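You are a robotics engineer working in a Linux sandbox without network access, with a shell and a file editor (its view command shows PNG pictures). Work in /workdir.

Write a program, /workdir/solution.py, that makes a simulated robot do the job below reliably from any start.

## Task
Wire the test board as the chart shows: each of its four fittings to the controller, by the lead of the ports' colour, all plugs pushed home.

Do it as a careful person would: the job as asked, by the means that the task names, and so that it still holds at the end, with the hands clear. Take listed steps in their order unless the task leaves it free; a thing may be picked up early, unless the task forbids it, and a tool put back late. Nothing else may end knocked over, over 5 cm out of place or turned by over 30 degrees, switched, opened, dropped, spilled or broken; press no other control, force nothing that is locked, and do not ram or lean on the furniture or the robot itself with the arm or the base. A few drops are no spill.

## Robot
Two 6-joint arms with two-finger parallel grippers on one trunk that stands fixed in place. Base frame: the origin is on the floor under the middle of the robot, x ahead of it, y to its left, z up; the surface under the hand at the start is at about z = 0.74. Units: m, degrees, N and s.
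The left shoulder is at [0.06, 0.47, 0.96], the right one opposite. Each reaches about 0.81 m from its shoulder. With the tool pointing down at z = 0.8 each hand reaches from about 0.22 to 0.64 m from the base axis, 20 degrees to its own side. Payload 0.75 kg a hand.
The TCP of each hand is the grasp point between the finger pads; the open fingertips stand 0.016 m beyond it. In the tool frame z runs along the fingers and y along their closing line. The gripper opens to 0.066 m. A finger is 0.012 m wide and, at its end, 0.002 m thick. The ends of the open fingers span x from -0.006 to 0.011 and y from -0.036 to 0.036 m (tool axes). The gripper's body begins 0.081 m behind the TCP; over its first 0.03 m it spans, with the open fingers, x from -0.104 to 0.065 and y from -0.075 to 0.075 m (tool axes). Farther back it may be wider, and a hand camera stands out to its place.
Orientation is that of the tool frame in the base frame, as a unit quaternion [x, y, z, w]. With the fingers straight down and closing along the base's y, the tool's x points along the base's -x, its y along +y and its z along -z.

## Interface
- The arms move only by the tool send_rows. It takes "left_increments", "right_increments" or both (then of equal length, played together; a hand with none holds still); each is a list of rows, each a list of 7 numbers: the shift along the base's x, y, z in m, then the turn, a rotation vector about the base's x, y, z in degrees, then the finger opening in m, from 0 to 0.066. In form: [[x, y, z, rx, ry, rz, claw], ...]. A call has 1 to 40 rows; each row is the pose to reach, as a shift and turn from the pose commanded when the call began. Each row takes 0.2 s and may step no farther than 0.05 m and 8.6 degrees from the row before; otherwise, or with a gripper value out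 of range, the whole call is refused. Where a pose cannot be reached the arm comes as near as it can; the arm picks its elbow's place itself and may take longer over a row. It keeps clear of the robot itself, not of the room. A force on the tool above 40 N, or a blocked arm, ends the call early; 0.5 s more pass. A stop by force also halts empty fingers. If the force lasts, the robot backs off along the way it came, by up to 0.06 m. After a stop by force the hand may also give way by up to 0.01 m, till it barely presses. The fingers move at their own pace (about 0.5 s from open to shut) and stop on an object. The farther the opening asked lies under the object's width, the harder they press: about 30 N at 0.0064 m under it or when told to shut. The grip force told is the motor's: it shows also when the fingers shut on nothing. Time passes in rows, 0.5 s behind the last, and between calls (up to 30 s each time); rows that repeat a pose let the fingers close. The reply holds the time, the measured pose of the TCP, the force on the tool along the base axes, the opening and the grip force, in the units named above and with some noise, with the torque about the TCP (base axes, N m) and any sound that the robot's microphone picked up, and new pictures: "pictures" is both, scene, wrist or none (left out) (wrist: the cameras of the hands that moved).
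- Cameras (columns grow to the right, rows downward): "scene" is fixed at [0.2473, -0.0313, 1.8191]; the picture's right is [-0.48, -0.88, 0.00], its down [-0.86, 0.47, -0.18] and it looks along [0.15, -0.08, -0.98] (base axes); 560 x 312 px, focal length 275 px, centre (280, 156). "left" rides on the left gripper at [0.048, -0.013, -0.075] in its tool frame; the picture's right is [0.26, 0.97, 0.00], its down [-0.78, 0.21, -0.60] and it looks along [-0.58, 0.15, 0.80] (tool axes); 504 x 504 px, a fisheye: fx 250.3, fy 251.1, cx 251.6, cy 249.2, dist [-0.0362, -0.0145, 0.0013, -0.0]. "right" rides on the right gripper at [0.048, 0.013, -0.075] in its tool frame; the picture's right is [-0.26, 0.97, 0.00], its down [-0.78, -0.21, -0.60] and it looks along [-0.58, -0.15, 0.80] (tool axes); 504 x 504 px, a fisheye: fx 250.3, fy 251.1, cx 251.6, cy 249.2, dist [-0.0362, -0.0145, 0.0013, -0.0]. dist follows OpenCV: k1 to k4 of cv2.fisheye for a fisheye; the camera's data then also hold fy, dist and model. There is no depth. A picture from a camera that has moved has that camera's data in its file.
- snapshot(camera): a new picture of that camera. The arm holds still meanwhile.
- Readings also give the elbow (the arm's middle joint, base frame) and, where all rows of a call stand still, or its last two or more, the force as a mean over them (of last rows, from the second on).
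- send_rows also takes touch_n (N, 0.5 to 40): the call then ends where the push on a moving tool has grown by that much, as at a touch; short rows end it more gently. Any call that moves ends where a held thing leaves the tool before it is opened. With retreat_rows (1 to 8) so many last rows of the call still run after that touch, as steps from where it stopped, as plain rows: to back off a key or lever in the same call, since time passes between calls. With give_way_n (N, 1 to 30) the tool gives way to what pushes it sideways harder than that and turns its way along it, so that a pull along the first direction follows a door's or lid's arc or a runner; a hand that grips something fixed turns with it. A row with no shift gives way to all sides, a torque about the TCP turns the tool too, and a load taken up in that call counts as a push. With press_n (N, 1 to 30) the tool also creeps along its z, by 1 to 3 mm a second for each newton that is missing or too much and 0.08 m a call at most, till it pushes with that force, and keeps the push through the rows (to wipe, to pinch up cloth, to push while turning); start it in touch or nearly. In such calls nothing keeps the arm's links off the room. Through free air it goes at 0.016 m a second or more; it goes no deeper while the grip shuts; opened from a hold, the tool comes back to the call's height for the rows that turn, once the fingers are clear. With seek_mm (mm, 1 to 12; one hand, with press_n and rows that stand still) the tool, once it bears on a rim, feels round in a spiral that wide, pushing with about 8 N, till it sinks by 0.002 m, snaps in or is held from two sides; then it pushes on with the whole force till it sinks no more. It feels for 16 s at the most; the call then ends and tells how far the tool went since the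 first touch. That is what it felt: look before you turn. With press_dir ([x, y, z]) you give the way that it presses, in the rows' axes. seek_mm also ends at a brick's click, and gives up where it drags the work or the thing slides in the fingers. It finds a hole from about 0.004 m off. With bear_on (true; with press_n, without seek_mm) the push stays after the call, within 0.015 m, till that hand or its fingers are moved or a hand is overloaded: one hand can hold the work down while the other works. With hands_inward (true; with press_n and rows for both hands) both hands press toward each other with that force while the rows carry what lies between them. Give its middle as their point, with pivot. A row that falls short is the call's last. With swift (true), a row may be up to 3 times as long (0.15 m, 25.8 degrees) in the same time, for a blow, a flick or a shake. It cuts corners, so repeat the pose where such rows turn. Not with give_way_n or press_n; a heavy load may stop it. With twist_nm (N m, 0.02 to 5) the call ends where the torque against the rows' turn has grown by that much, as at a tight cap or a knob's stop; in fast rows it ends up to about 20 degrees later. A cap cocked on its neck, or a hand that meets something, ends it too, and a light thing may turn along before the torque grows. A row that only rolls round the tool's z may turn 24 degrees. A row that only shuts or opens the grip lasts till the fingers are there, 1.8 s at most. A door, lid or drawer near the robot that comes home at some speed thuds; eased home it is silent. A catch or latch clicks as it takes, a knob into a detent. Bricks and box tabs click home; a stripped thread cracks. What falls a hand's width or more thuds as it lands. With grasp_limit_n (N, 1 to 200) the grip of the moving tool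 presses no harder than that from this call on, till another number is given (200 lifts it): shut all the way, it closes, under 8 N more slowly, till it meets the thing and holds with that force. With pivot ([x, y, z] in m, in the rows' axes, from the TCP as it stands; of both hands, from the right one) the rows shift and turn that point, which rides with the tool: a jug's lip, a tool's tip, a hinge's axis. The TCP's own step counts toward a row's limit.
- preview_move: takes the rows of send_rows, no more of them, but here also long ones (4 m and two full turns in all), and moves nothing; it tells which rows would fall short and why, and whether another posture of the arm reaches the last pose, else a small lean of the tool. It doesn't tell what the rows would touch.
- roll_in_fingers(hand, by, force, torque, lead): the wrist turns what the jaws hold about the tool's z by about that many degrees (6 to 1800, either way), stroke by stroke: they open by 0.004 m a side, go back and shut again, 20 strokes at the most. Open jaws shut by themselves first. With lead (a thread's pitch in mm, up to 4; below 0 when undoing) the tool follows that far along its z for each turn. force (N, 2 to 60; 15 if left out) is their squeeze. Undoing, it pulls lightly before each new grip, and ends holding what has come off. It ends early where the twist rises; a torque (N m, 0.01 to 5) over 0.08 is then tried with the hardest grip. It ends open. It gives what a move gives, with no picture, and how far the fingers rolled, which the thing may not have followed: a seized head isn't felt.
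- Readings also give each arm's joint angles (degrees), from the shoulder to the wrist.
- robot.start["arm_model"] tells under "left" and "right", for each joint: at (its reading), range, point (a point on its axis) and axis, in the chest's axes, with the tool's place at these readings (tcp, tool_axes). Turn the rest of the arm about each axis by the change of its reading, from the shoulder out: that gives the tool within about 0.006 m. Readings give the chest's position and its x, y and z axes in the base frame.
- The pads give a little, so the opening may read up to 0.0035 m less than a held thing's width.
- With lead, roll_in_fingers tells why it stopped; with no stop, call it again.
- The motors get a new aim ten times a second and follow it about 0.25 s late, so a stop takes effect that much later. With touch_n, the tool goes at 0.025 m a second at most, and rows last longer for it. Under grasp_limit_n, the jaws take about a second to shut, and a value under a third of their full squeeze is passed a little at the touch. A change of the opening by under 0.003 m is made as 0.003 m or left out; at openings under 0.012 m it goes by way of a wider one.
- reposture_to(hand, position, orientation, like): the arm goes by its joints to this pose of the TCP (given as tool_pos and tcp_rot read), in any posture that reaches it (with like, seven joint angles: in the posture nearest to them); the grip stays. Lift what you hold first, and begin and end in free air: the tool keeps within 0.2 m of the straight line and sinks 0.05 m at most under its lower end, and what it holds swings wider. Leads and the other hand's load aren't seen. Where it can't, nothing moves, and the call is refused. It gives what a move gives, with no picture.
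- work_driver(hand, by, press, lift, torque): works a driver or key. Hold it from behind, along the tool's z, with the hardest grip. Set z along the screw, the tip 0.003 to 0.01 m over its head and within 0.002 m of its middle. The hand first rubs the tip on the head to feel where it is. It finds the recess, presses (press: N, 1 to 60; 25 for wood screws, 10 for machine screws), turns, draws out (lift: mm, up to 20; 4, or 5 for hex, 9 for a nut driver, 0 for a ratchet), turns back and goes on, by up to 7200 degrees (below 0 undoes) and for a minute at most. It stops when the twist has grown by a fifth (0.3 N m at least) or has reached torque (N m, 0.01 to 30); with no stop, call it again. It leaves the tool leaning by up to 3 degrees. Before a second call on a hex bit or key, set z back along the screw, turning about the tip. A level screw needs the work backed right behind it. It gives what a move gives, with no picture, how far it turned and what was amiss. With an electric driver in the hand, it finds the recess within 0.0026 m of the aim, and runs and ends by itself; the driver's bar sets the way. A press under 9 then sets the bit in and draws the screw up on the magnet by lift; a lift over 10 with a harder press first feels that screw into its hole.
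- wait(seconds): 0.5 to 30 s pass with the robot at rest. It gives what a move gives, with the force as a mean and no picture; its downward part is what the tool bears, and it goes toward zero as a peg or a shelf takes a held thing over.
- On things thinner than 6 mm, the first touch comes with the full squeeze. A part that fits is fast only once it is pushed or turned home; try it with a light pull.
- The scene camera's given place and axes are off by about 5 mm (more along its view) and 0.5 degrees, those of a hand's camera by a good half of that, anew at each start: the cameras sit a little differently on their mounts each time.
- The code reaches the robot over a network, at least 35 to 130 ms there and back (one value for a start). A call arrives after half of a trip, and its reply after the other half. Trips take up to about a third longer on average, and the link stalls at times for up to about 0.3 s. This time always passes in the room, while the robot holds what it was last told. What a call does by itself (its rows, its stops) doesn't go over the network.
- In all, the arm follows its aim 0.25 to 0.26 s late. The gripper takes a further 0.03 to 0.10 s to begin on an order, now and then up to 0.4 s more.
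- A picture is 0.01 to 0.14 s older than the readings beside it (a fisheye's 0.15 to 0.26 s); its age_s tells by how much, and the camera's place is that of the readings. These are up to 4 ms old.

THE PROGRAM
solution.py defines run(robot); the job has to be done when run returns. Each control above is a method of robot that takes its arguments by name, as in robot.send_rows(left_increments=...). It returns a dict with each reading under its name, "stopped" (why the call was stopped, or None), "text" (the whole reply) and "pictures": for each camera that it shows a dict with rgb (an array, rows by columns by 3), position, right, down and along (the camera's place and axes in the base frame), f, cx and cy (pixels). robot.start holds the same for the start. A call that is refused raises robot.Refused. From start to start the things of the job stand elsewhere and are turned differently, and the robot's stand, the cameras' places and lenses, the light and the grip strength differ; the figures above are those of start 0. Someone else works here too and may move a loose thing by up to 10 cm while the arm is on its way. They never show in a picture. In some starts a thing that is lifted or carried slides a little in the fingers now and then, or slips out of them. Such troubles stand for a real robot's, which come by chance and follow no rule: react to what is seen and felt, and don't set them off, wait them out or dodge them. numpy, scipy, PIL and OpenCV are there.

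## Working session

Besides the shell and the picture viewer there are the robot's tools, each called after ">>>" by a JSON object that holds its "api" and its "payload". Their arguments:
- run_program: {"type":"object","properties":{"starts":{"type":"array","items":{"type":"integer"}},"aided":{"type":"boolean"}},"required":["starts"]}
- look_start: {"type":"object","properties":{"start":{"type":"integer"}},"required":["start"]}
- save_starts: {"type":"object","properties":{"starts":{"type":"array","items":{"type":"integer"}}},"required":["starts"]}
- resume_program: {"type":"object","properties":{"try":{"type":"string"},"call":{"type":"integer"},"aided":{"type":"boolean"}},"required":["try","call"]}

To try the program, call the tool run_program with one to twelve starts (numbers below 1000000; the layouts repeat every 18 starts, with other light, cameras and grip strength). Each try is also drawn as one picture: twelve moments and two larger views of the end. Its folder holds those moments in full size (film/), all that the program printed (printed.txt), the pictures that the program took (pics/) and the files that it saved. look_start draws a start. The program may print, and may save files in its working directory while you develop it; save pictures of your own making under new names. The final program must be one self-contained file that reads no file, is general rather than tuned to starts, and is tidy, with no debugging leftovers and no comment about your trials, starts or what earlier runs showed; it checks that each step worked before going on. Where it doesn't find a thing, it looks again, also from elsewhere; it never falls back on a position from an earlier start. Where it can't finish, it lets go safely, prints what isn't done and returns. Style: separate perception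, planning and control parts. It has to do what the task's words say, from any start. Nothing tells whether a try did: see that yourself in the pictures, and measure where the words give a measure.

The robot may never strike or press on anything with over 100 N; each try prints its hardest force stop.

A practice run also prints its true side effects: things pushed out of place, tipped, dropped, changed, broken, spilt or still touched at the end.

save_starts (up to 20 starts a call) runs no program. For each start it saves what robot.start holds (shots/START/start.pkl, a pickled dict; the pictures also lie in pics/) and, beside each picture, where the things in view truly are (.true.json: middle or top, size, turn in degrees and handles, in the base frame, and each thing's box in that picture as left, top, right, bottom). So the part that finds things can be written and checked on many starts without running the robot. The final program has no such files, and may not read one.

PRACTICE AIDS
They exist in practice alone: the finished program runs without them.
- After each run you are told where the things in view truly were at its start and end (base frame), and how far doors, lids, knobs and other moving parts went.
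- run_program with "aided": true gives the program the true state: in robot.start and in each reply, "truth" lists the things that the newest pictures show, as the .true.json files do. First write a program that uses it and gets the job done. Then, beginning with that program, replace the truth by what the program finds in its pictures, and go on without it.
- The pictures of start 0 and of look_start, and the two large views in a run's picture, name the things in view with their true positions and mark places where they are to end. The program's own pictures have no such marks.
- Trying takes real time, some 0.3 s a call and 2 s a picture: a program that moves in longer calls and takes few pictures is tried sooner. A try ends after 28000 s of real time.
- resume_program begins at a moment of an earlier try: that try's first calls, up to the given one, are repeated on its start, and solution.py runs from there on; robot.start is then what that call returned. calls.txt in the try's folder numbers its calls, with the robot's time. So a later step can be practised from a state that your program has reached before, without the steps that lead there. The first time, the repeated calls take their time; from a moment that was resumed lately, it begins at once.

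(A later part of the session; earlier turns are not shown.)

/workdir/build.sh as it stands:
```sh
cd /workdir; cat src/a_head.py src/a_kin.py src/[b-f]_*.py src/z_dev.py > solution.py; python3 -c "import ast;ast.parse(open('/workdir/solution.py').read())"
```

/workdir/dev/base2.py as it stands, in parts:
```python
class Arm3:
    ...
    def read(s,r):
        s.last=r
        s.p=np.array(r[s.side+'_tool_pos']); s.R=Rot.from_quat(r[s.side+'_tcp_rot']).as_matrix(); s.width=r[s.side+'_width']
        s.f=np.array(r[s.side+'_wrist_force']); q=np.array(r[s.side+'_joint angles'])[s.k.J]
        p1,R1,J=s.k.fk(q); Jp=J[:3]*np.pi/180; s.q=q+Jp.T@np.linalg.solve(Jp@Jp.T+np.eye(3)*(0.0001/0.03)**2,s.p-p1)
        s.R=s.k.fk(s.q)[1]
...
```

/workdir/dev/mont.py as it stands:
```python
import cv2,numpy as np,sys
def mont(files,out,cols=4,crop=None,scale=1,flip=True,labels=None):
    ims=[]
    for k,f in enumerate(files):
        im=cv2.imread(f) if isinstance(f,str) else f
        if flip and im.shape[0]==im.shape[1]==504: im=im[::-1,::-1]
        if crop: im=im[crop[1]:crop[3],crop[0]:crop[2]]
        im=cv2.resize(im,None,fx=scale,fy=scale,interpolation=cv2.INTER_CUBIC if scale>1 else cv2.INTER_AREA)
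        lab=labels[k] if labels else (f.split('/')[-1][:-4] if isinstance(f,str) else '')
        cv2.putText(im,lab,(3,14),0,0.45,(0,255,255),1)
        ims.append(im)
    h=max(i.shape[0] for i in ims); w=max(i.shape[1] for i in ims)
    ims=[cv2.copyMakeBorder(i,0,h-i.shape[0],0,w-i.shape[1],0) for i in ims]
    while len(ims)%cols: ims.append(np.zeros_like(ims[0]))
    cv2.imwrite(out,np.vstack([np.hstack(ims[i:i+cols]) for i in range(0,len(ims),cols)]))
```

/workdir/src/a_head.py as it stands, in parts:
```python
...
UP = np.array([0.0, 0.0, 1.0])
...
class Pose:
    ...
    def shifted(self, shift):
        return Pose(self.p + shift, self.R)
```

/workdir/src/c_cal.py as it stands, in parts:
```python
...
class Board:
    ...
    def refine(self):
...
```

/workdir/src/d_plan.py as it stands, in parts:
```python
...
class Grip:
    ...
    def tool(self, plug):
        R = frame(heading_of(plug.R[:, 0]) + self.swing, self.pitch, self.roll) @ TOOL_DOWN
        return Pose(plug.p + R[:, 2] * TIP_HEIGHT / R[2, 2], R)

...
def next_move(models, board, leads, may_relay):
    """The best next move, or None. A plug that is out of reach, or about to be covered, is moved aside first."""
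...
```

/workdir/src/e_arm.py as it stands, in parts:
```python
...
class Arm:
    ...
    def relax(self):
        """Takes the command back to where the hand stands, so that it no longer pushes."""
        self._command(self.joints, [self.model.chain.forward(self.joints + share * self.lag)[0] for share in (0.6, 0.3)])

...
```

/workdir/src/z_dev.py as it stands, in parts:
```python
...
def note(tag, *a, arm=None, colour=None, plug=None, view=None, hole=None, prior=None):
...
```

```bash
cd /workdir; cat src/e_arm.py src/z_dev.py
```

```text
# ---------------------------------------------------------------- control

class Setback(Exception):
    """A step did not work; the job goes on from a fresh look."""


class Arm:
    """Moves one hand to true poses, making up for the friction and the give of its joints."""

    FRICTION = np.array([0.3, 0.72, 0.5, 0.17, 0.15, 0.2])  # degrees by which a moving joint trails its command
    STIFFNESS = np.array([75, 210, 225, 50, 80, 30])  # N m per radian

    def __init__(self, robot, side):
        self.robot, self.side = robot, side
        self.sign = 1 if side == "left" else -1
        self.model = ArmModel(robot.start, side)
        self.lag = np.zeros(6)  # by how much the commanded joints lead the read ones
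        self.popped = False  # whether a plug was heard coming out
        self._read(robot.start)
        self.opening = min(self.width, 0.066)

    def _read(self, reply):
        joints = np.array(reply[f"{self.side}_joint angles"])[self.model.chain.used]
        tool, slope = self.model.chain.forward(joints)
        shift = np.radians(slope[:3])
        rounding = np.linalg.solve(shift @ shift.T + 1e-5 * np.eye(3), reply[f"{self.side}_tool_pos"] - tool.p)
        self.joints = joints + shift.T @ rounding
        self.width = reply[f"{self.side}_width"]
        self.heard = str(reply.get("heard") or "")
        self.stopped = reply["stopped"]
        self.popped = self.popped or "pop" in self.heard

    @property
    def tool(self):
        return self.model.tool(self.joints)

    def _call(self, control, **arguments):
        try:
            self._read(control(**arguments))
        except self.robot.Refused as refusal:
            raise Setback(f"the {self.side} hand was refused a move: {refusal}") from None

    def _command(self, last, path=(), holds=1):
        """Commands the poses of the path and then the joints given, in rows that are short enough."""
        command = self.model.chain.forward(self.joints + self.lag)[0]
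        rows = [np.zeros(6)]
        for pose in [*path, self.model.chain.forward(last)[0]]:
            row = np.r_[pose.p - command.p, turn_of(pose.R @ command.R.T)]
            step = row - rows[-1]
            parts = int(max(np.linalg.norm(step[:3]) / 0.04, np.linalg.norm(step[3:]) / 7.5)) + 1
            rows += list(np.linspace(rows[-1], row, parts + 1)[1:])
        rows = [[*map(float, row), float(self.opening)] for row in rows[1:] + rows[-1:] * holds]
        self._call(self.robot.send_rows, **{f"{self.side}_increments": rows})
        self.lag = np.zeros(6) if self.stopped else last - self.joints

    def _target(self, goal):
        joints, reached = self.model.joints_for(goal)
        if not reached:
            raise Setback(f"the {self.side} hand does not reach {goal.p.round(3)}")
        return joints

    def move(self, goal, step=0.03, touching=False):
        """Goes straight to a pose; touching tells that the hand may meet something on the way."""
        chain, target, before = self.model.chain, self._target(goal), self.joints
        way = np.clip((target - before) / 0.06, -1, 1)
        lag = self.FRICTION * way + 0.5 * (1 - np.abs(way)) * np.clip(self.lag, -self.FRICTION, self.FRICTION)
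        first, last = before + lag, target + lag
        coarse = [chain.forward(joints)[0] for joints in np.linspace(first, last, 9)]
        fastest = 8 * max(np.linalg.norm(turn_of(b.R @ a.R.T)) for a, b in zip(coarse, coarse[1:]))
        count = int(np.clip(np.ceil(max(np.linalg.norm(coarse[-1].p - coarse[0].p) / step, fastest / 6)), 2, 36))
        path = [Pose(place, chain.forward(joints)[0].R) for place, joints
                in zip(np.linspace(coarse[0].p, coarse[-1].p, count + 1), np.linspace(first, last, count + 1))]
        self._command(last, path[1:-1])
        if self.stopped:
            raise Setback(f"the {self.side} hand was stopped: {self.stopped}")
        if np.abs(self.lag).max() > 20:
            self.reposture(goal)
        elif not touching:
            moved = self.joints - before
            self.lag = np.where(np.abs(moved) > 0.2, 0.3 * self.lag + 0.7 * self.FRICTION * np.sign(moved), self.lag)
            self.lag = np.clip(self.lag, -1.2 * self.FRICTION, 1.2 * self.FRICTION)

    def settle(self, goal, tolerance, **options):
        """Goes to a pose in free air and corrects until the readings agree."""
        for _ in range(3):
            self.move(goal, **options)
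            if np.linalg.norm(self.tool.p - goal.p) < tolerance:
                break

    def reposture(self, goal):
        """Goes to a pose in free air by the joints, which brings a flipped wrist back to the usual posture."""
        target = self._target(goal)
        read = self.model.chain.forward(target)[0]
        like = np.zeros(7)
        like[self.model.chain.used] = target
        self._call(self.robot.reposture_to, hand=self.side, position=read.p.tolist(),
                   orientation=Rotation.from_matrix(read.R).as_quat().tolist(), like=like.tolist())
        self.lag = np.clip(target - self.joints, -self.FRICTION, self.FRICTION)

    def lean(self, goal, point, axis, force):
        """Aims at a pose, with the joints leading by what it takes to push along the axis at that point."""
        target = self._target(goal)
        slope = self.model.chain.forward(target + self.model.error[:6])[1]
        way = np.clip(np.linalg.solve(slope, np.r_[axis, 0, 0, 0]) / 0.3, -1, 1)
        torque = slope.T @ np.r_[axis, np.cross(point - goal.p, axis)] * force
        last = target + self.FRICTION * way + np.degrees(torque / self.STIFFNESS)
        self._command(last, [self.model.chain.forward((self.joints + self.lag + last) / 2)[0]])

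    def relax(self):
        """Takes the command back to where the hand stands, so that it no longer pushes."""
        self._command(self.joints, [self.model.chain.forward(self.joints + share * self.lag)[0] for share in (0.6, 0.3)])

    def fingers(self, opening):
        self.opening = opening
        self._command(self.joints + self.lag, holds=3)

    def look(self):
        picture = self.robot.snapshot(camera=self.side)["pictures"][self.side]
        return View(picture, self.model.camera(self.joints, self.model.error))



import pickle as _pk
np.set_printoptions(precision=3, suppress=True, linewidth=200)
_LOG = []; _ST = {}
def note(tag, *a, arm=None, colour=None, plug=None, view=None, hole=None, prior=None):
    extra = ''
    rec = dict(tag=tag, a=a, n=_ST['n'])
    if plug is not None:
        rec.update(side=arm.side, colour=colour, plug=(plug.p, plug.R), tool=(arm.tool.p, arm.tool.R), truth=_ST.get('truth'), joints=arm.joints)
        T = [t for t in _ST.get('truth') or [] if t['name'] == colour + ' plug']
        if T:
            t = min(T, key=lambda t: np.linalg.norm(plug.p - t['centre']))
            extra = 'true %s yaw %s tilt %s est-true %s' % (t['centre'], t['yaw'] + 90, t['tilt'], ((plug.p - t['centre']) * 1000).round(1))
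    if view is not None: rec.update(cam=(view.pose.p, view.pose.R), pic=_ST['pic'])
    if prior is not None: rec.update(prior=(prior.p, prior.R))
    if hole is not None: rec.update(hole=hole)
    _LOG.append(rec)
    _ST['out'].write(' '.join(['%d' % _ST['n'], tag] + [str(round(x, 4) if isinstance(x, float) else x) for x in a] + [extra]) + '\n'); _ST['out'].flush()
class _Spy:
    def __init__(s, robot): s.r = robot; s.start = robot.start; s.Refused = robot.Refused
    def __getattr__(s, name):
        def call(**kw):
            r = getattr(s.r, name)(**kw); _ST['n'] += 1
            if r.get('truth'): _ST['truth'] = r['truth']
            for p in r.get('pictures', {}).values(): _ST['pic'] = p
            _ST['calls'].append((name, kw, {k: v for k, v in r.items() if k not in ('pictures', 'text') and (k != 'truth' or name == 'snapshot')}))
            if 'pop' in str(r.get('heard')) or 'thud' in str(r.get('heard')): note('HEARD', r.get('heard'))
            return r
        return call
_run = run
def run(robot):
    _ST.update(n=0, out=open('notes.txt', 'w'), calls=[])
    try:
        _run(_Spy(robot))
        T = [t for t in robot.snapshot(camera='scene').get('truth') or [] if t['name'].endswith('plug')]
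        if T:
            m = np.median([t['centre'] for t in T], axis=0)
            note('END', len(T), ' '.join('%s%d,%d' % (t['name'][0], round((t['centre'][0] - m[0]) * 1000), round((t['centre'][2] - 0.779) * 1000)) for t in T if abs(t['centre'][0] - m[0]) > 0.0006 or abs(t['centre'][2] - 0.779) > 0.0016))
    finally: _pk.dump((_LOG, _ST['calls']), open('log.pkl', 'wb'))
```

```bash
cd /workdir; cat src/f_job.py
```

```text
# ---------------------------------------------------------------- the job

# Where a hand looks from: x, y (toward its own side), z, heading (toward its own side), pitch.
SURVEY = [(0.36, 0.36, 0.92, 0, 15), (0.38, 0.24, 0.87, 20, 18), (0.36, 0.15, 0.93, -20, 14),
          (0.38, 0.06, 0.87, 15, 25), (0.35, -0.03, 0.90, -10, 25)]
CLOSER_SURVEY = [(0.40, y, 0.86, 0, 18) for y in (0.33, 0.24, 0.15, 0.06)] + [(0.39, -0.02, 0.86, -5, 30)]
SEARCH = ([(0.38, y, 0.87, 0, 15) for y in (0.36, 0.2, 0.04)] + [(0.29, y, 0.88, 0, 0) for y in (0.04, 0.2, 0.36)]
          + [(0.33, 0.48, 0.9, 20, 10), (0.40, 0.28, 0.86, -25, 18), (0.39, 0.12, 0.86, 25, 20)])
PARKED = (0.28, 0.42, 0.97, 0, 10)
CARRY_Z = TABLE_Z + 0.085
OPENING, CORD_OPENING = 0.028, 0.018
PLUG_WIDTHS, CORD_WIDTHS = (0.0115, 0.015), (0.0015, 0.008)  # what the shut fingers read
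AIMS = [(0, 0), (0, 0.002), (0, -0.002)]  # where to try a hole, beside and above its seen middle
LOOSENED = 0.0015  # a plug that has come out by this much is pushed in again
MOST_RELAYS, MOST_DRAWS = 3, 3  # for each lead
MOST_SEARCHES, MOST_STEPS = 3, 45


class Job:
    def __init__(self, robot):
        self.arms = {side: Arm(robot, side) for side in SIDES}
        self.models = {side: arm.model for side, arm in self.arms.items()}
        self.board = Board(self.models)
        self.loose = {colour: [] for colour in COLOURS}  # the map of the plugs on the table
        self.hints = []  # (colour, place) where a plug that is not on the map was last known to be
        self.relays, self.draws = dict.fromkeys(COLOURS, 0), dict.fromkeys(COLOURS, 0)
        self.vain_searches = 0
        self.parked = set()

    # ------------------------------------------------------------ getting about

    @staticmethod
    def station(arm, x, y, z, heading, pitch):
        return Pose([x, arm.sign * y, z], frame(arm.sign * heading, pitch) @ TOOL_DOWN)

    @staticmethod
    def rise(arm):
        """Draws the empty fingers out of whatever they stand in, and goes up to where they meet nothing."""
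        if arm.tool.p[2] < PORT_Z + 0.025:
            arm.move(arm.tool.shifted(-0.03 * arm.tool.R[:, 2]), step=0.01, touching=True)
        if arm.tool.p[2] < VIEW_Z - 0.015:
            arm.move(within_reach(arm.model, Pose([*arm.tool.p[:2], VIEW_Z], arm.tool.R)), step=0.02)

    def park(self, arm):
        if arm.side not in self.parked:
            self.rise(arm)
            arm.move(self.station(arm, *PARKED))
            self.parked.add(arm.side)

    def use(self, side):
        """The arm of that side, raised, with the other one out of its way."""
        for arm in self.arms.values():
            if arm.side != side:
                self.park(arm)
        self.parked.discard(side)
        self.rise(self.arms[side])
        return self.arms[side]

    def look(self, arm):
        view = arm.look()
        self.board.record(arm.side, arm.joints, view)
        return view

    def look_at(self, side, place):
        """Looks down at a place from close by, and maps the plugs that are seen."""
        arm = self.use(side)
        arm.opening = OPENING
        arm.move(within_reach(arm.model, viewpoint(arm.model, self.board, place)[1]))
        view = self.look(arm)
        self.note_plugs(view)
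        return view

    # ------------------------------------------------------------ finding things

    def leads(self):
        return [Lead.of(self.board, self.loose, colour) for colour in COLOURS]

    def missing(self, colour):
        """How many loose plugs of a colour are not on the map."""
        return sum(port.colour == colour and not port.plugged for port in self.board.ports) - len(self.loose[colour])

    def forget(self, colour):
        """Takes a lead's plugs off the map, as they may have shifted."""
        self.hints += [(colour, plug.p) for plug in self.loose[colour]]
        self.loose[colour] = []

    def note_plugs(self, view):
        """Takes the loose plugs that a picture shows into the map, each in place of the nearest known one."""
        for colour, known in self.loose.items():
            if not (known or self.missing(colour)):
                continue
            found = find_plugs(view, colour, functools.partial(self.board.open_table, view.pose.p, colour))
            for plug in sorted(found, key=lambda plug: -np.linalg.norm(plug.p - view.pose.p)):
                older = sorted((other for other in known if other not in found),
                               key=lambda other: np.linalg.norm(other.p - plug.p))
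                if older and (not self.missing(colour) or np.linalg.norm(older[0].p - plug.p) < 0.014):
                    known.remove(older[0])
                if self.missing(colour):
                    known.append(plug)

    def survey(self):
        """Finds the eight ports, learns the arms' errors from them, and maps the plugs."""
        views = []
        for stations in (SURVEY, CLOSER_SURVEY):
            for side in SIDES:
                arm = self.use(side)
                for station in stations:
                    arm.move(self.station(arm, *station))
                    views.append((arm.model, arm.joints, self.look(arm)))
            self.board.gather_ports()
            if len(self.board.ports) == 2 * len(COLOURS):
                break
        if not self.board.ports:
            raise Setback("no port is to be seen")
        self.board.refine()
        for model, joints, view in views:
            view.pose = model.camera(joints, model.error)
            self.note_plugs(view)

    def follow_hints(self):
        """Looks for the plugs that are not on the map where they were last known to be."""
        while self.hints:
            colour, place = self.hints.pop()
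            if self.missing(colour):
                side = min(SIDES, key=lambda s: viewpoint(self.models[s], self.board, place)[0] + 5 * (s in self.parked))
                self.look_at(side, place)
                note("HINT", side, colour, self.missing(colour))

    def search(self):
        """Looks all over the table until a loose plug is known for every free port. Tells whether that came about."""
        for side, station in itertools.product(sorted(SIDES, key=lambda s: s in self.parked), SEARCH):
            if any(self.missing(colour) for colour in COLOURS):
                arm = self.use(side)
                arm.move(self.station(arm, *station))
                self.note_plugs(self.look(arm))
                note("SEARCH", side, station, [self.missing(c) for c in COLOURS])
        return not any(self.missing(colour) for colour in COLOURS)

    def standout(self, port):
        """How far the plug in a port looks to stand out. If it is gone, the port is marked free and None returned."""
        for shift in (0.0, 0.025, -0.025):
            view = self.look_at(port.side, port.centre + frame(self.board.heading) @ [0, shift, 0])
            bare = any(colour == port.colour and np.linalg.norm(centre - port.centre) < 0.02
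                       for colour, centre in find_rings(view, self.board.heading))
            standout = None if bare else plug_standout(view, port.colour, self.board.seat(port))
            note("check", port.colour, standout, port.standout, bare, view=view, prior=self.board.seat(port))
            if standout is not None:
                return standout
            if bare:
                break
        port.plugged = False
        self.forget(port.colour)
        self.hints.append((port.colour, port.centre - 0.03 * self.board.axis))
        return None

    # ------------------------------------------------------------ one plug

    def hover(self, arm, colour, plug, grip):
        """Goes over a plug and looks. Returns the picture and the plug as it lies now; None if it is not there."""
        tool = within_reach(arm.model, grip.tool(plug).shifted(0.075 * UP - 0.015 * plug.R[:, 0]))
        arm.opening = OPENING
        arm.move(within_reach(arm.model, Pose([*tool.p[:2], VIEW_Z], tool.R)))
        arm.move(tool)
        view = self.look(arm)
        self.loose[colour].remove(plug)
        self.hints.append((colour, plug.p))
        self.note_plugs(view)
        same = [other for other in self.loose[colour] if np.linalg.norm(other.p - plug.p) < 0.02
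                and other.R[:, 0] @ plug.R[:, 0] > np.cos(np.radians(15))]
        return view, min(same, key=lambda other: np.linalg.norm(other.p - plug.p), default=None)

    @staticmethod
    def shut(arm, colour, widths):
        arm.fingers(0)
        if not widths[0] < arm.width < widths[1]:
            raise Setback(f"the fingers shut to {arm.width:.4f} m, which is not the {colour} lead")

    def pick(self, arm, colour, plug, grip):
        """Takes a plug off the table and returns its pose in the tool's frame."""
        arm.settle(grip.tool(plug).shifted(0.025 * UP), 0.0015, step=0.02)
        plug = self.measure_lying(arm, colour, plug)
        arm.move(grip.tool(plug).shifted(-0.004 * UP), step=0.006, touching=True)
        lying = arm.tool.inverse() @ self.measure_lying(arm, colour, plug)
        self.shut(arm, colour, PLUG_WIDTHS)
        note("held", (lying.p * 1000).round(1), turn_of(grip.held().R.T @ lying.R).round(1), arm.width)
        back = max(0.01, 0.08 - self.board.gap(arm.tool.p))
        arm.move(Pose([*(arm.tool.p - back * self.board.axis)[:2], CARRY_Z], arm.tool.R), step=0.015)
        squared = Pose(lying.p * [1, 0, 1], grip.held().R @ turn([0, turn_of(grip.held().R.T @ lying.R)[1], 0]))
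        view = arm.look()
        held = self.measure_held(arm, view, colour, squared)
        if self.draws[colour] < MOST_DRAWS and cord_over(view, colour, arm.tool @ held):
            self.draws[colour] += 0.5
            raise Setback(f"another cord is caught on the {colour} plug")
        return held

    def draw_out(self, arm, view, colour, plug, leads):
        """If the fingers cannot get at a plug, draws it out by its cord and returns its pose in the tool's frame."""

        def hindrance(hold, own, opening):
            return 40 * clutter(view, colour, hold, own, opening / 2 + 0.003) + 4 * sum(lead.jostle(hold) for lead in leads)

        direct = hindrance(plug, BODY_HALF[1], OPENING)
        if direct < 3 or self.draws[colour] >= MOST_DRAWS:
            return None
        holds = [(hindrance(hold, CORD_RADIUS, CORD_OPENING) + (np.linalg.norm(hold.p - plug.p) / 0.06) ** 2, hold)
                 for hold in trace_cord(view, colour, plug)[1:]]
        cost, hold, grip = plan_draw(arm.model, self.board, holds)
        note("DRAW", colour, round(direct, 1), round(cost, 1), hold and np.linalg.norm(hold.p - plug.p), grip and grip.pitch)
        if cost > direct:
            return None
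        self.draws[colour] += 1
        arm.opening = CORD_OPENING
        arm.move(grip.tool(hold).shifted(0.06 * UP))
        arm.settle(grip.tool(hold).shifted(0.02 * UP), 0.0015, step=0.015)
        arm.move(grip.tool(hold).shifted(-0.005 * UP), step=0.006, touching=True)
        self.shut(arm, colour, CORD_WIDTHS)
        note("CORDW", arm.width)
        length = np.linalg.norm(hold.p - plug.p)
        arm.move(arm.tool.shifted(0.025 * UP - (length + 0.01) * hold.R[:, 0]), step=0.01, touching=True)
        return grip.held() @ Pose([length, 0, 0], np.eye(3))

    @staticmethod
    def measure_lying(arm, colour, expected):
        view = arm.look()
        plug, share = track_plug(view, colour, expected, [0.003, 0.003, 0.003, 1, 1, 5])
        note("pick", share, arm=arm, colour=colour, plug=plug, view=view, prior=expected)
        if share < 0.5:
            raise Setback(f"the {colour} plug is no longer where it was")
        return plug

    @staticmethod
    def measure_held(arm, view, colour, held):
        if arm.width < 0.01:
            raise Setback(f"the {colour} plug slipped out of the fingers")
        plug, share = track_held(view, colour, arm.tool @ held)
        note("inhand", share, (held.inverse() @ arm.tool.inverse() @ plug).p.round(4) * 1000,
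             turn_of(held.R.T @ arm.tool.R.T @ plug.R).round(1), arm=arm, colour=colour, plug=plug, view=view, prior=arm.tool @ held)
        if share < 0.5:
            raise Setback(f"the {colour} plug does not sit in the fingers as it should")
        return arm.tool.inverse() @ plug

    def push_home(self, arm, hole, held, roll):
        """Feeds the pin into a hole and pushes ever harder while it sticks. Tells whether the plug snapped in."""
        axis = self.board.axis

        def offset():
            return (arm.tool @ held).place([PIN_TIP, 0, 0]) - hole.centre

        def lean(depth, force):
            goal = self.board.seat(hole, -depth, roll) @ held.inverse()
            arm.lean(goal.shifted(trim), hole.centre, axis, force)

        trim = np.zeros(3)
        arm.move(self.board.seat(hole, 0.012, roll) @ held.inverse(), step=0.008)
        for depth in (-0.009, -0.0065, -0.004, -0.002):
            lean(depth, 0)
            trim -= 0.6 * np.clip(offset() - depth * axis, -0.003, 0.003)
            note("near", (offset() * 1000).round(1))
        note("before", (offset() * 1000).round(1), arm=arm, colour=hole.colour, plug=arm.tool @ held)
        force, depth = 0, offset() @ axis
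        for _ in range(20):
            lean(depth + 0.002, force)
            before, depth = depth, offset() @ axis
            note("step", force, (offset() * 1000).round(1))
            if depth - before < 0.0012:
                force += 3
            if "snap" in arm.heard or arm.stopped or force > (24 if depth > -0.001 else 12) or depth > 0.016:
                break
        snapped = "snap" in arm.heard
        note("push", (offset() * 1000).round(1), arm.heard, force, arm.stopped, arm=arm, colour=hole.colour, plug=arm.tool @ held)
        arm.relax()
        return snapped or "snap" in arm.heard

    def insert(self, arm, port, held):
        """Carries the held plug to its port and pushes it home. Returns its pose in the hand if it did not go in."""
        board, colour = self.board, port.colour
        cost, roll = best_roll(arm.model, board, port, held)
        if cost < np.inf:
            arm.move((board.seat(port, 0.05, roll) @ held.inverse()).shifted(0.035 * UP), step=0.02)
            arm.settle(board.seat(port, 0.032, roll) @ held.inverse(), 0.002, step=0.008)
            for aim in AIMS:
                view = arm.look()
                held = self.measure_held(arm, view, colour, held)
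                centre, share = fit_ring(view, colour, port.centre, board.heading, [0.0004, 0.003, 0.003])
                note("ring", share, ((centre - port.centre) * 1000).round(1), hole=port.centre)
                hole = Port(colour, (centre if share > 0.4 else port.centre) + frame(board.heading) @ [0, *aim])
                if self.push_home(arm, hole, held, roll):
                    port.plugged, port.side, port.joints = True, arm.side, arm.joints
                    return None
                arm.move(board.seat(port, 0.032, roll) @ held.inverse(), step=0.005, touching=True)
        port.failures += 1
        return held

    def lay_down(self, arm, colour, held, spots):
        """Lays the held plug on the best free spot that the arm reaches, and lets go."""
        cost, spot = best_spot(arm.model, self.board, held, spots)
        if spot is None:
            raise Setback(f"there is no place to lay the {colour} plug down")
        note("LAY", spot.p, heading_of(spot.R[:, 0]), cost)
        tool = spot @ held.inverse()
        arm.move(Pose([*arm.tool.p[:2], CARRY_Z], arm.tool.R), step=0.015)
        arm.move(Pose([*tool.p[:2], CARRY_Z], tool.R), step=0.02)
        arm.move(tool.shifted(0.001 * UP), step=0.008, touching=True)
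        arm.fingers(OPENING)
        self.hints.append((colour, spot.p))

    def let_go(self, arm, colour):
        """Opens the fingers; what they still hold is first lowered to the table, a little way back from the ports."""
        try:
            if arm.width > CORD_WIDTHS[0] and arm.tool.p[2] > PORT_Z - 0.01:
                tool = arm.tool.shifted(-max(0, 0.07 - self.board.gap(arm.tool.p)) * self.board.axis)
                arm.move(tool, step=0.008, touching=True)
                arm.move(Pose([*tool.p[:2], LYING_Z + TIP_HEIGHT + 0.004], tool.R), step=0.008, touching=True)
        finally:
            self.hints.append((colour, arm.tool.p))
            arm.fingers(OPENING)

    def carry_out(self, move):
        """Takes a plug and brings it to its port or, where that is not meant or does not work, to a free spot."""
        port, colour, leads = move.port, move.port.colour, self.leads()
        arm = self.use(move.side)
        view, plug = self.hover(arm, colour, move.plug, move.grip)
        if plug is None:
            note("MOVED", colour)
            port.failures += 0.2
            return
        self.forget(colour)
        self.relays[colour] += bool(move.spots)
        try:
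            held = self.draw_out(arm, view, colour, plug, leads)
            if held is None:
                held = self.pick(arm, colour, plug, move.grip)
                if not move.spots:
                    held = self.insert(arm, port, held)
            if held:
                self.lay_down(arm, colour, held, move.spots or rate_spots(self.board, leads, move.plug, port))
        except Setback:
            port.failures += 1
            if arm.opening == 0:
                self.let_go(arm, colour)
            raise
        if port.plugged:
            arm.fingers(OPENING)
            port.standout = min(self.standout(port) or 0.0, 0.0003)

    def press_again(self, port, standout):
        """Takes a plug that has worked loose in its port as it was held before, and pushes it home again."""
        arm, axis = self.use(port.side), self.board.axis
        seated = arm.model.tool(port.joints)
        tool = seated.shifted(-standout * axis)
        arm.move(within_reach(arm.model, Pose([*(tool.p - 0.03 * axis)[:2], VIEW_Z], tool.R)))
        arm.settle(tool.shifted(-0.03 * tool.R[:, 2]), 0.001, step=0.015)
        arm.settle(tool, 0.0015, step=0.005)
        try:
            arm.fingers(0)
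            for force in range(3, 22, 3):
                if arm.width < PLUG_WIDTHS[0] or "snap" in arm.heard or arm.stopped:
                    break
                arm.lean(seated, port.centre, axis, force)
                note("again", force, ((arm.tool.p - seated.p) * 1000).round(1), arm.heard, arm.width)
            note("AGAIN", port.colour, standout, force, arm.heard)
            arm.relax()
        finally:
            arm.fingers(OPENING)

    # ------------------------------------------------------------ all of them

    def inspect(self):
        """Looks at every plug that was put in and presses on any that has come loose. Tells whether all were home."""
        home = True
        for port in sorted(self.board.ports, key=lambda port: port.side in self.parked):
            if port.plugged:
                standout = self.standout(port)
                if standout is None:
                    home = False
                elif standout > port.standout + LOOSENED:
                    home = False
                    self.press_again(port, standout - port.standout)
                    port.standout = min(self.standout(port) or 0.0, port.standout + 0.001)
        return home

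    def transfer(self):
        self.follow_hints()
        if not self.vain_searches:
            self.vain_searches += not self.search()
        self.board.refine()
        move = next_move(self.models, self.board, self.leads(), lambda colour: self.relays[colour] < MOST_RELAYS)
        if move is None:
            self.vain_searches += 1
            for colour in COLOURS:
                self.forget(colour)
            self.search()
            return
        note("PLAN", move.port.colour, move.plug.p.round(3), round(heading_of(move.plug.R[:, 0])), "to", move.port.centre.round(3),
             move.side, move.grip.pitch, move.grip.roll, move.grip.swing, round(move.cost, 1), 0, bool(move.spots))
        self.carry_out(move)

    def step(self):
        """Does what is next. Tells whether the job is done."""
        ports = self.board.ports
        if not ports:
            self.survey()
        elif all(port.plugged for port in ports) or any(arm.popped for arm in self.arms.values()):
            for arm in self.arms.values():
                arm.popped = False
            return self.inspect() and all(port.plugged for port in ports)
        else:
            self.transfer()
        return False

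    def wire(self):
        done = False
        for _ in range(MOST_STEPS):
            try:
                done = self.step()
            except Setback as setback:
                note("SETBACK", str(setback)[:80])
            if done or self.vain_searches > MOST_SEARCHES:
                break
        for arm in self.arms.values():
            with contextlib.suppress(Setback):
                self.park(arm)
        if not done:
            print("not plugged:", [port.colour for port in self.board.ports if not port.plugged])


def run(robot):
    Job(robot).wire()
```

```bash
cd /workdir; cat dev/s.py; cat dev/c.py; cat dev/m.py; ls runs; ls runs/*019* | head -20
```

```text
import sys,glob,pickle,re,numpy as np
np.set_printoptions(precision=1,suppress=True,linewidth=200)
V=len(sys.argv)>2
for d in sorted(glob.glob(f'/workdir/runs/{sys.argv[1]}*'),key=lambda d:int(d.split('start')[1])):
    if V and sys.argv[2]!='all' and d.split('start')[1] not in sys.argv[2:]: continue
    try: LOG,C=pickle.load(open(d+'/log.pkl','rb'))
    except Exception: print(d,'no log'); continue
    out=[]
    for e in LOG:
        t,a=e['tag'],e['a']
        if t=='PLAN':
            s=('\n  %d %s%d,%d,%d>%d %s%d c%.0f'%(e['n'],a[0][0],a[1][0]*1000,a[1][1]*1000,a[2],a[4][1]*1000,a[5][0],a[6],a[9]) if V else '|%s'%a[0][0])+('T' if a[10] else '')+('~' if a[11] else '')
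        elif t=='push': s='%s%d'%('+' if 'snap' in a[1] else 'X%s@%d '%(a[0],e['n']),a[2])
        elif t=='check':
            s='%s:%s'%(a[0][0],'BARE' if a[3] else 'none' if a[1] is None else '%.1f'%(a[1]*1000))
            if not V and a[1] is not None and a[1]<a[2]+0.0012: continue
        elif t=='SEARCH': s='S'
        elif t=='HINT': s='h' if not a[2] else 'h?'
        elif t=='LAY' and not V: continue
        elif t.isupper(): s='%s@%d(%s)'%(t,e['n'],' '.join(str(np.round(x,3).tolist() if isinstance(x,(np.ndarray,float)) else x) for x in a)[:60])
        else: continue
        out.append(s)
    print(d.split('/')[-1],len(C),' '.join(out).replace('S S','SS').replace('S S','SS')[:3000 if V else 900],'##',re.sub(r'\n',' / ',open(d+'/printed.txt').read())[-80:])
import sys,pickle,numpy as np
np.set_printoptions(precision=3,suppress=True,linewidth=200)
LOG,C=pickle.load(open(f'/workdir/runs/{sys.argv[1]}/log.pkl','rb'))
for n in range(int(sys.argv[2]),min(int(sys.argv[3]),len(C))+1):
    nm,kw,r=C[n-1]
    if nm=='snapshot': print(n,'snap'); continue
    s='left' if 'left_increments' in kw else 'right'; rows=kw[s+'_increments']
    print(n,s[0],len(rows),'SEEK' if 'seek_mm' in kw else (np.array(rows[-1][:3])*1000).round(0),np.round(rows[-1][3:6]),'->',r[s+'_tool_pos'],np.round(r[s+'_joint angles'])[[0,1,3,4,5,6]],'f',np.round(r[s+'_wrist_force']),r[s+'_width'],r['time_s'],r.get('heard') or '',(r['stopped'] or '')[:40])
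import sys,pickle,glob; sys.path.insert(0,'/workdir/dev')
from mont import mont
# m.py RUN:a-b ...  -> montage of the pictures taken in those calls
F=[];L=[]
for arg in sys.argv[1:]:
    run,rng=arg.split(':'); r,st=run.split('_'); d=f'/workdir/runs/{r}_start{st}'
    LOG,C=pickle.load(open(d+'/log.pkl','rb')); P=[f for f in sorted(glob.glob(d+'/pics/*.png'),key=lambda f:int(f.split('/')[-1].split('_')[0])) if not f.split('/')[-1].startswith('000_')]
    S=[n+1 for n,c in enumerate(C) if c[0]=='snapshot']
    for part in rng.split(','):
        a,b=(part.split('-')*2)[:2]
        for n,f in zip(S,P):
            if int(a)<=n<=int(b): F.append(f); L.append(f's{st} c{n}')
cols=4 if len(F)>6 else 3
mont(F,'/workdir/tmp/a.png',cols=cols,scale=0.75 if cols==4 else 0.9,labels=L,crop=(10,60,494,504)); print(L)
002_start1
003_start0
004_start0
005_start0
006_start0
007_start0
008_start0
009_start0
010_start1
010_start12
010_start4
010_start7
011_start1
012_start1
012_start4
012_start7
012_start8
013_start2
014_start2
015_start1
016_start0
016_start2
016_start4
016_start7
017_start0
017_start2
017_start4
017_start7
018_start1
018_start10
018_start3
018_start5
018_start6
018_start8
018_start9
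019_start10
019_start15
019_start16
019_start8
runs/019_start10:
calls.txt
film
film.png
log.pkl
notes.txt
pics
printed.txt
solution.py

runs/019_start15:
calls.txt
film
film.png
log.pkl
notes.txt
pics
printed.txt
solution.py
```

```bash
cd /workdir; cat > dev/p1.py <<'E'
import sys,glob,pickle,numpy as np
np.set_printoptions(precision=1,suppress=True,linewidth=200)
# pick statistics: in-hand offset and forces before/after shutting
for run in sys.argv[1:]:
  rows=[]
  for d in sorted(glob.glob(f'/workdir/runs/{run}*')):
    LOG,C=pickle.load(open(d+'/log.pkl','rb'))
    for e in LOG:
        if e['tag']=='held':
            n=e['n']; nm,kw,r=C[n-1]; s='left' if 'left_increments' in kw else 'right'
            r0=C[n-3][2]
            rows.append([*e['a'][0],r0[s+'_wrist_force'][2],np.linalg.norm(r0[s+'_wrist_force']),r[s+'_wrist_force'][2],np.linalg.norm(r[s+'_wrist_force'])])
  rows=np.array(rows); print(run,len(rows)); print(np.percentile(rows,[0,10,50,90,100],axis=0))
E
python3 dev/p1.py 017 018 019; python3 dev/c.py 019_start16 181 190
```

```text
017 42
[[-2.6 -2.4  9.9  2.   2.   2.1  2.7]
 [-1.9 -1.4 10.6  3.2  4.1  3.   4.6]
 [ 0.2 -0.1 11.9  6.6 10.2  6.3  9. ]
 [ 1.7  2.  13.6 10.2 13.3  9.8 12.4]
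 [ 2.1  3.4 13.9 16.9 19.7 12.7 14.9]]
018 62
[[-3.8 -4.7 10.   2.2  2.2  1.7  2. ]
 [-1.7 -2.2 10.9  4.2  6.1  3.9  6.9]
 [ 0.  -0.1 12.7  7.7 11.8  7.  10.2]
 [ 2.   2.4 15.6 13.6 17.3 11.8 14. ]
 [ 7.2  3.8 21.1 19.5 22.1 14.4 16.8]]
019 43
[[-3.  -2.6  8.9  1.6  2.5  2.   2.9]
 [-1.6 -2.2 10.8  2.9  4.7  3.7  5.4]
 [-0.4  0.2 12.1  5.3  9.3  5.7  8.7]
 [ 1.3  1.7 13.5 13.  15.2 10.1 12.7]
 [ 2.6  3.  14.9 21.6 24.5 20.4 22.9]]
181 l 3 [ -3.   2. -39.] [-0.  2.  0.] -> [0.3391, 0.3394, 0.8307] [ 38.   9. 131. -30.  44. 115.] f [ 1. -2.  3.] 0.0278 252.5  
182 snap
183 l 4 [  9.  10. -50.] [-1.  0. -1.] -> [0.3485, 0.3496, 0.7805] [ 35.  18. 132. -36.  34. 120.] f [-0.  0.  3.] 0.0278 254.2  
184 snap
185 l 6 [ -1.  -5. -28.] [-0. -0. -1.] -> [0.3495, 0.3466, 0.7575] [ 35.  22. 132. -41.  31. 126.] f [-3.  1. 19.] 0.027 256.2  
186 snap
187 l 4 [0. 0. 0.] [0. 0. 0.] -> [0.3505, 0.3456, 0.7577] [ 36.  22. 132. -42.  30. 127.] f [ 1. -0.  1.] 0.0162 257.2  stopped in row 1 (left hand): the force 
188 l 4 [0. 0. 0.] [0. 0. 0.] -> [0.3503, 0.3457, 0.7576] [ 35.  22. 132. -41.  30. 126.] f [ 1. -0. -0.] 0.0281 258.6  
189 l 4 [-7. -9. 31.] [-0. -0. -0.] -> [0.3437, 0.3385, 0.7853] [ 37.  17. 132. -36.  35. 121.] f [ 3. -3. -4.] 0.0284 260.2  
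190 l 5 [ 5. -1. 74.] [-0. -1.  0.] -> [0.3446, 0.3395, 0.8573] [ 37.   5. 129. -28.  48. 111.] f [ 0.  1. -6.] 0.0284 261.8  
```

```bash
cd /workdir; grep -n "^18[0-9] " runs/019_start16/notes.txt | cut -c1-250; python3 - <<'E'
import pickle
LOG,C=pickle.load(open('/workdir/runs/019_start16/log.pkl','rb'))
print(C[186][2]['stopped'])
E
python3 dev/m.py 019_16:182-186
```

```text
98:184 pick 1.0 true [0.354, 0.358, 0.747] yaw 54.0 tilt 90 est-true [-3.6 -0.9  0. ]
99:186 pick 1.0 true [0.354, 0.358, 0.747] yaw 54.0 tilt 90 est-true [-3.  -0.5 -0.5]
100:188 SETBACK the fingers shut to 0.0162 m, which is not the yellow lead 
stopped in row 1 (left hand): the force on the tool passed its limit at 40 N (the readings are from after the stop); the commanded pose is now the measured one
['s16 c182', 's16 c184', 's16 c186']
```

View /workdir/tmp/a.png

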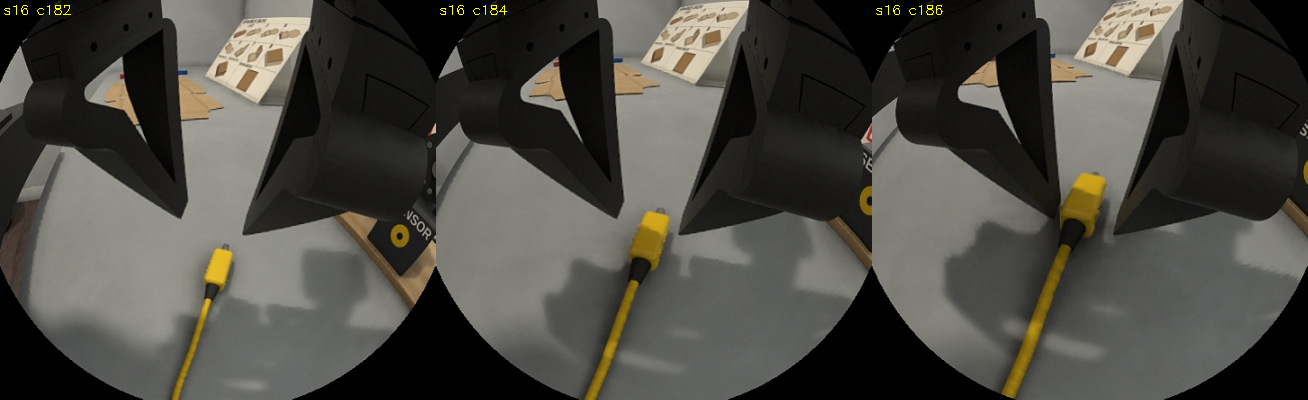

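```bash
cd /workdir; python3 - <<'E'
import re
s=open('src/f_job.py').read()
s=s.replace("""        arm.move(grip.tool(plug).shifted(-0.004 * UP), step=0.006, touching=True)
        lying""","""        arm.move(grip.tool(plug).shifted(-0.003 * UP), step=0.006, touching=True)
        arm.relax()
        lying""")
s=s.replace("""        arm.move(grip.tool(hold).shifted(-0.005 * UP), step=0.006, touching=True)
        self.shut""","""        arm.move(grip.tool(hold).shifted(-0.004 * UP), step=0.006, touching=True)
        arm.relax()
        self.shut""")
s=s.replace("""        self.board.refine()
        move = next_move(""","""        self.board.refine()
        note("map", job=self)
        move = next_move(""")
open('src/f_job.py','w').write(s)
s=open('src/z_dev.py').read()
s=s.replace("hole=None, prior=None):","hole=None, prior=None, job=None):")
s=s.replace("    if hole is not None","""    if job is not None: rec.update(loose={c: [(p.p, p.R) for p in v] for c, v in job.loose.items()}, ports=[(p.colour, p.centre, p.plugged, p.failures) for p in job.board.ports], heading=job.board.heading, errors={s: m.error for s, m in job.models.items()}, relays=dict(job.relays))
    if hole is not None""")
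open('src/z_dev.py','w').write(s)
E
sh build.sh; python3 dev/s.py 019 16
```

```text
019_start16 418 
  22 g448,28,11>-192 r30 c2~ LAY@34([0.408, -0.03, 0.747] -0.231 0.623) h 
  42 g426,87,15>82 l25 c0 +12 g:0.4 
  77 r427,170,-26>133 l20 c2 +15 r:0.3 
  110 b441,-139,-35>34 r30 c2 +15 b:-0.9 
  146 y425,371,40>185 l25 c0 +15 y:1.2 
  179 y349,359,55>299 l20 c0 SETBACK@188(the fingers shut to 0.0162 m, which is not the yellow lead) h 
  192 b408,-186,-49>-81 r25 c0 +15 b:0.3 
  226 g411,-38,-29>-191 r25 c1 +15 g:-1.2 
  259 y354,356,53>300 l20 c0 +12 y:0.5 
  292 r464,211,26>410 l25 c2 DRAW@295(red 6.8 9.6 0.065 20) HEARD@297(pop) SETBACK@299(the red plug is no longer where it was) y:0.3 y:BARE r:-0.1 g:0.3 b:-0.2 b:0.2 g:-1.4 
  316 y473,181,-12>185 l25 c2 DRAW@320(yellow 4.2 5.2 0.064 20) +15 y:0.8 
  351 r466,145,-29>410 l20 c3 DRAW@354(red 8.1 7.1 0.052 20) CORDW@359(0.002) LAY@360([0.407, 0.235, 0.747] -0.06 3.024) h 
  368 r407,242,5>410 l20 c3 +12 r:0.6 r:0.5 y:0.2 y:0.7 r:0.1 g:0.2 b:-0.4 b:0.3 g:-1.1 END@418(8 ) ## 
```

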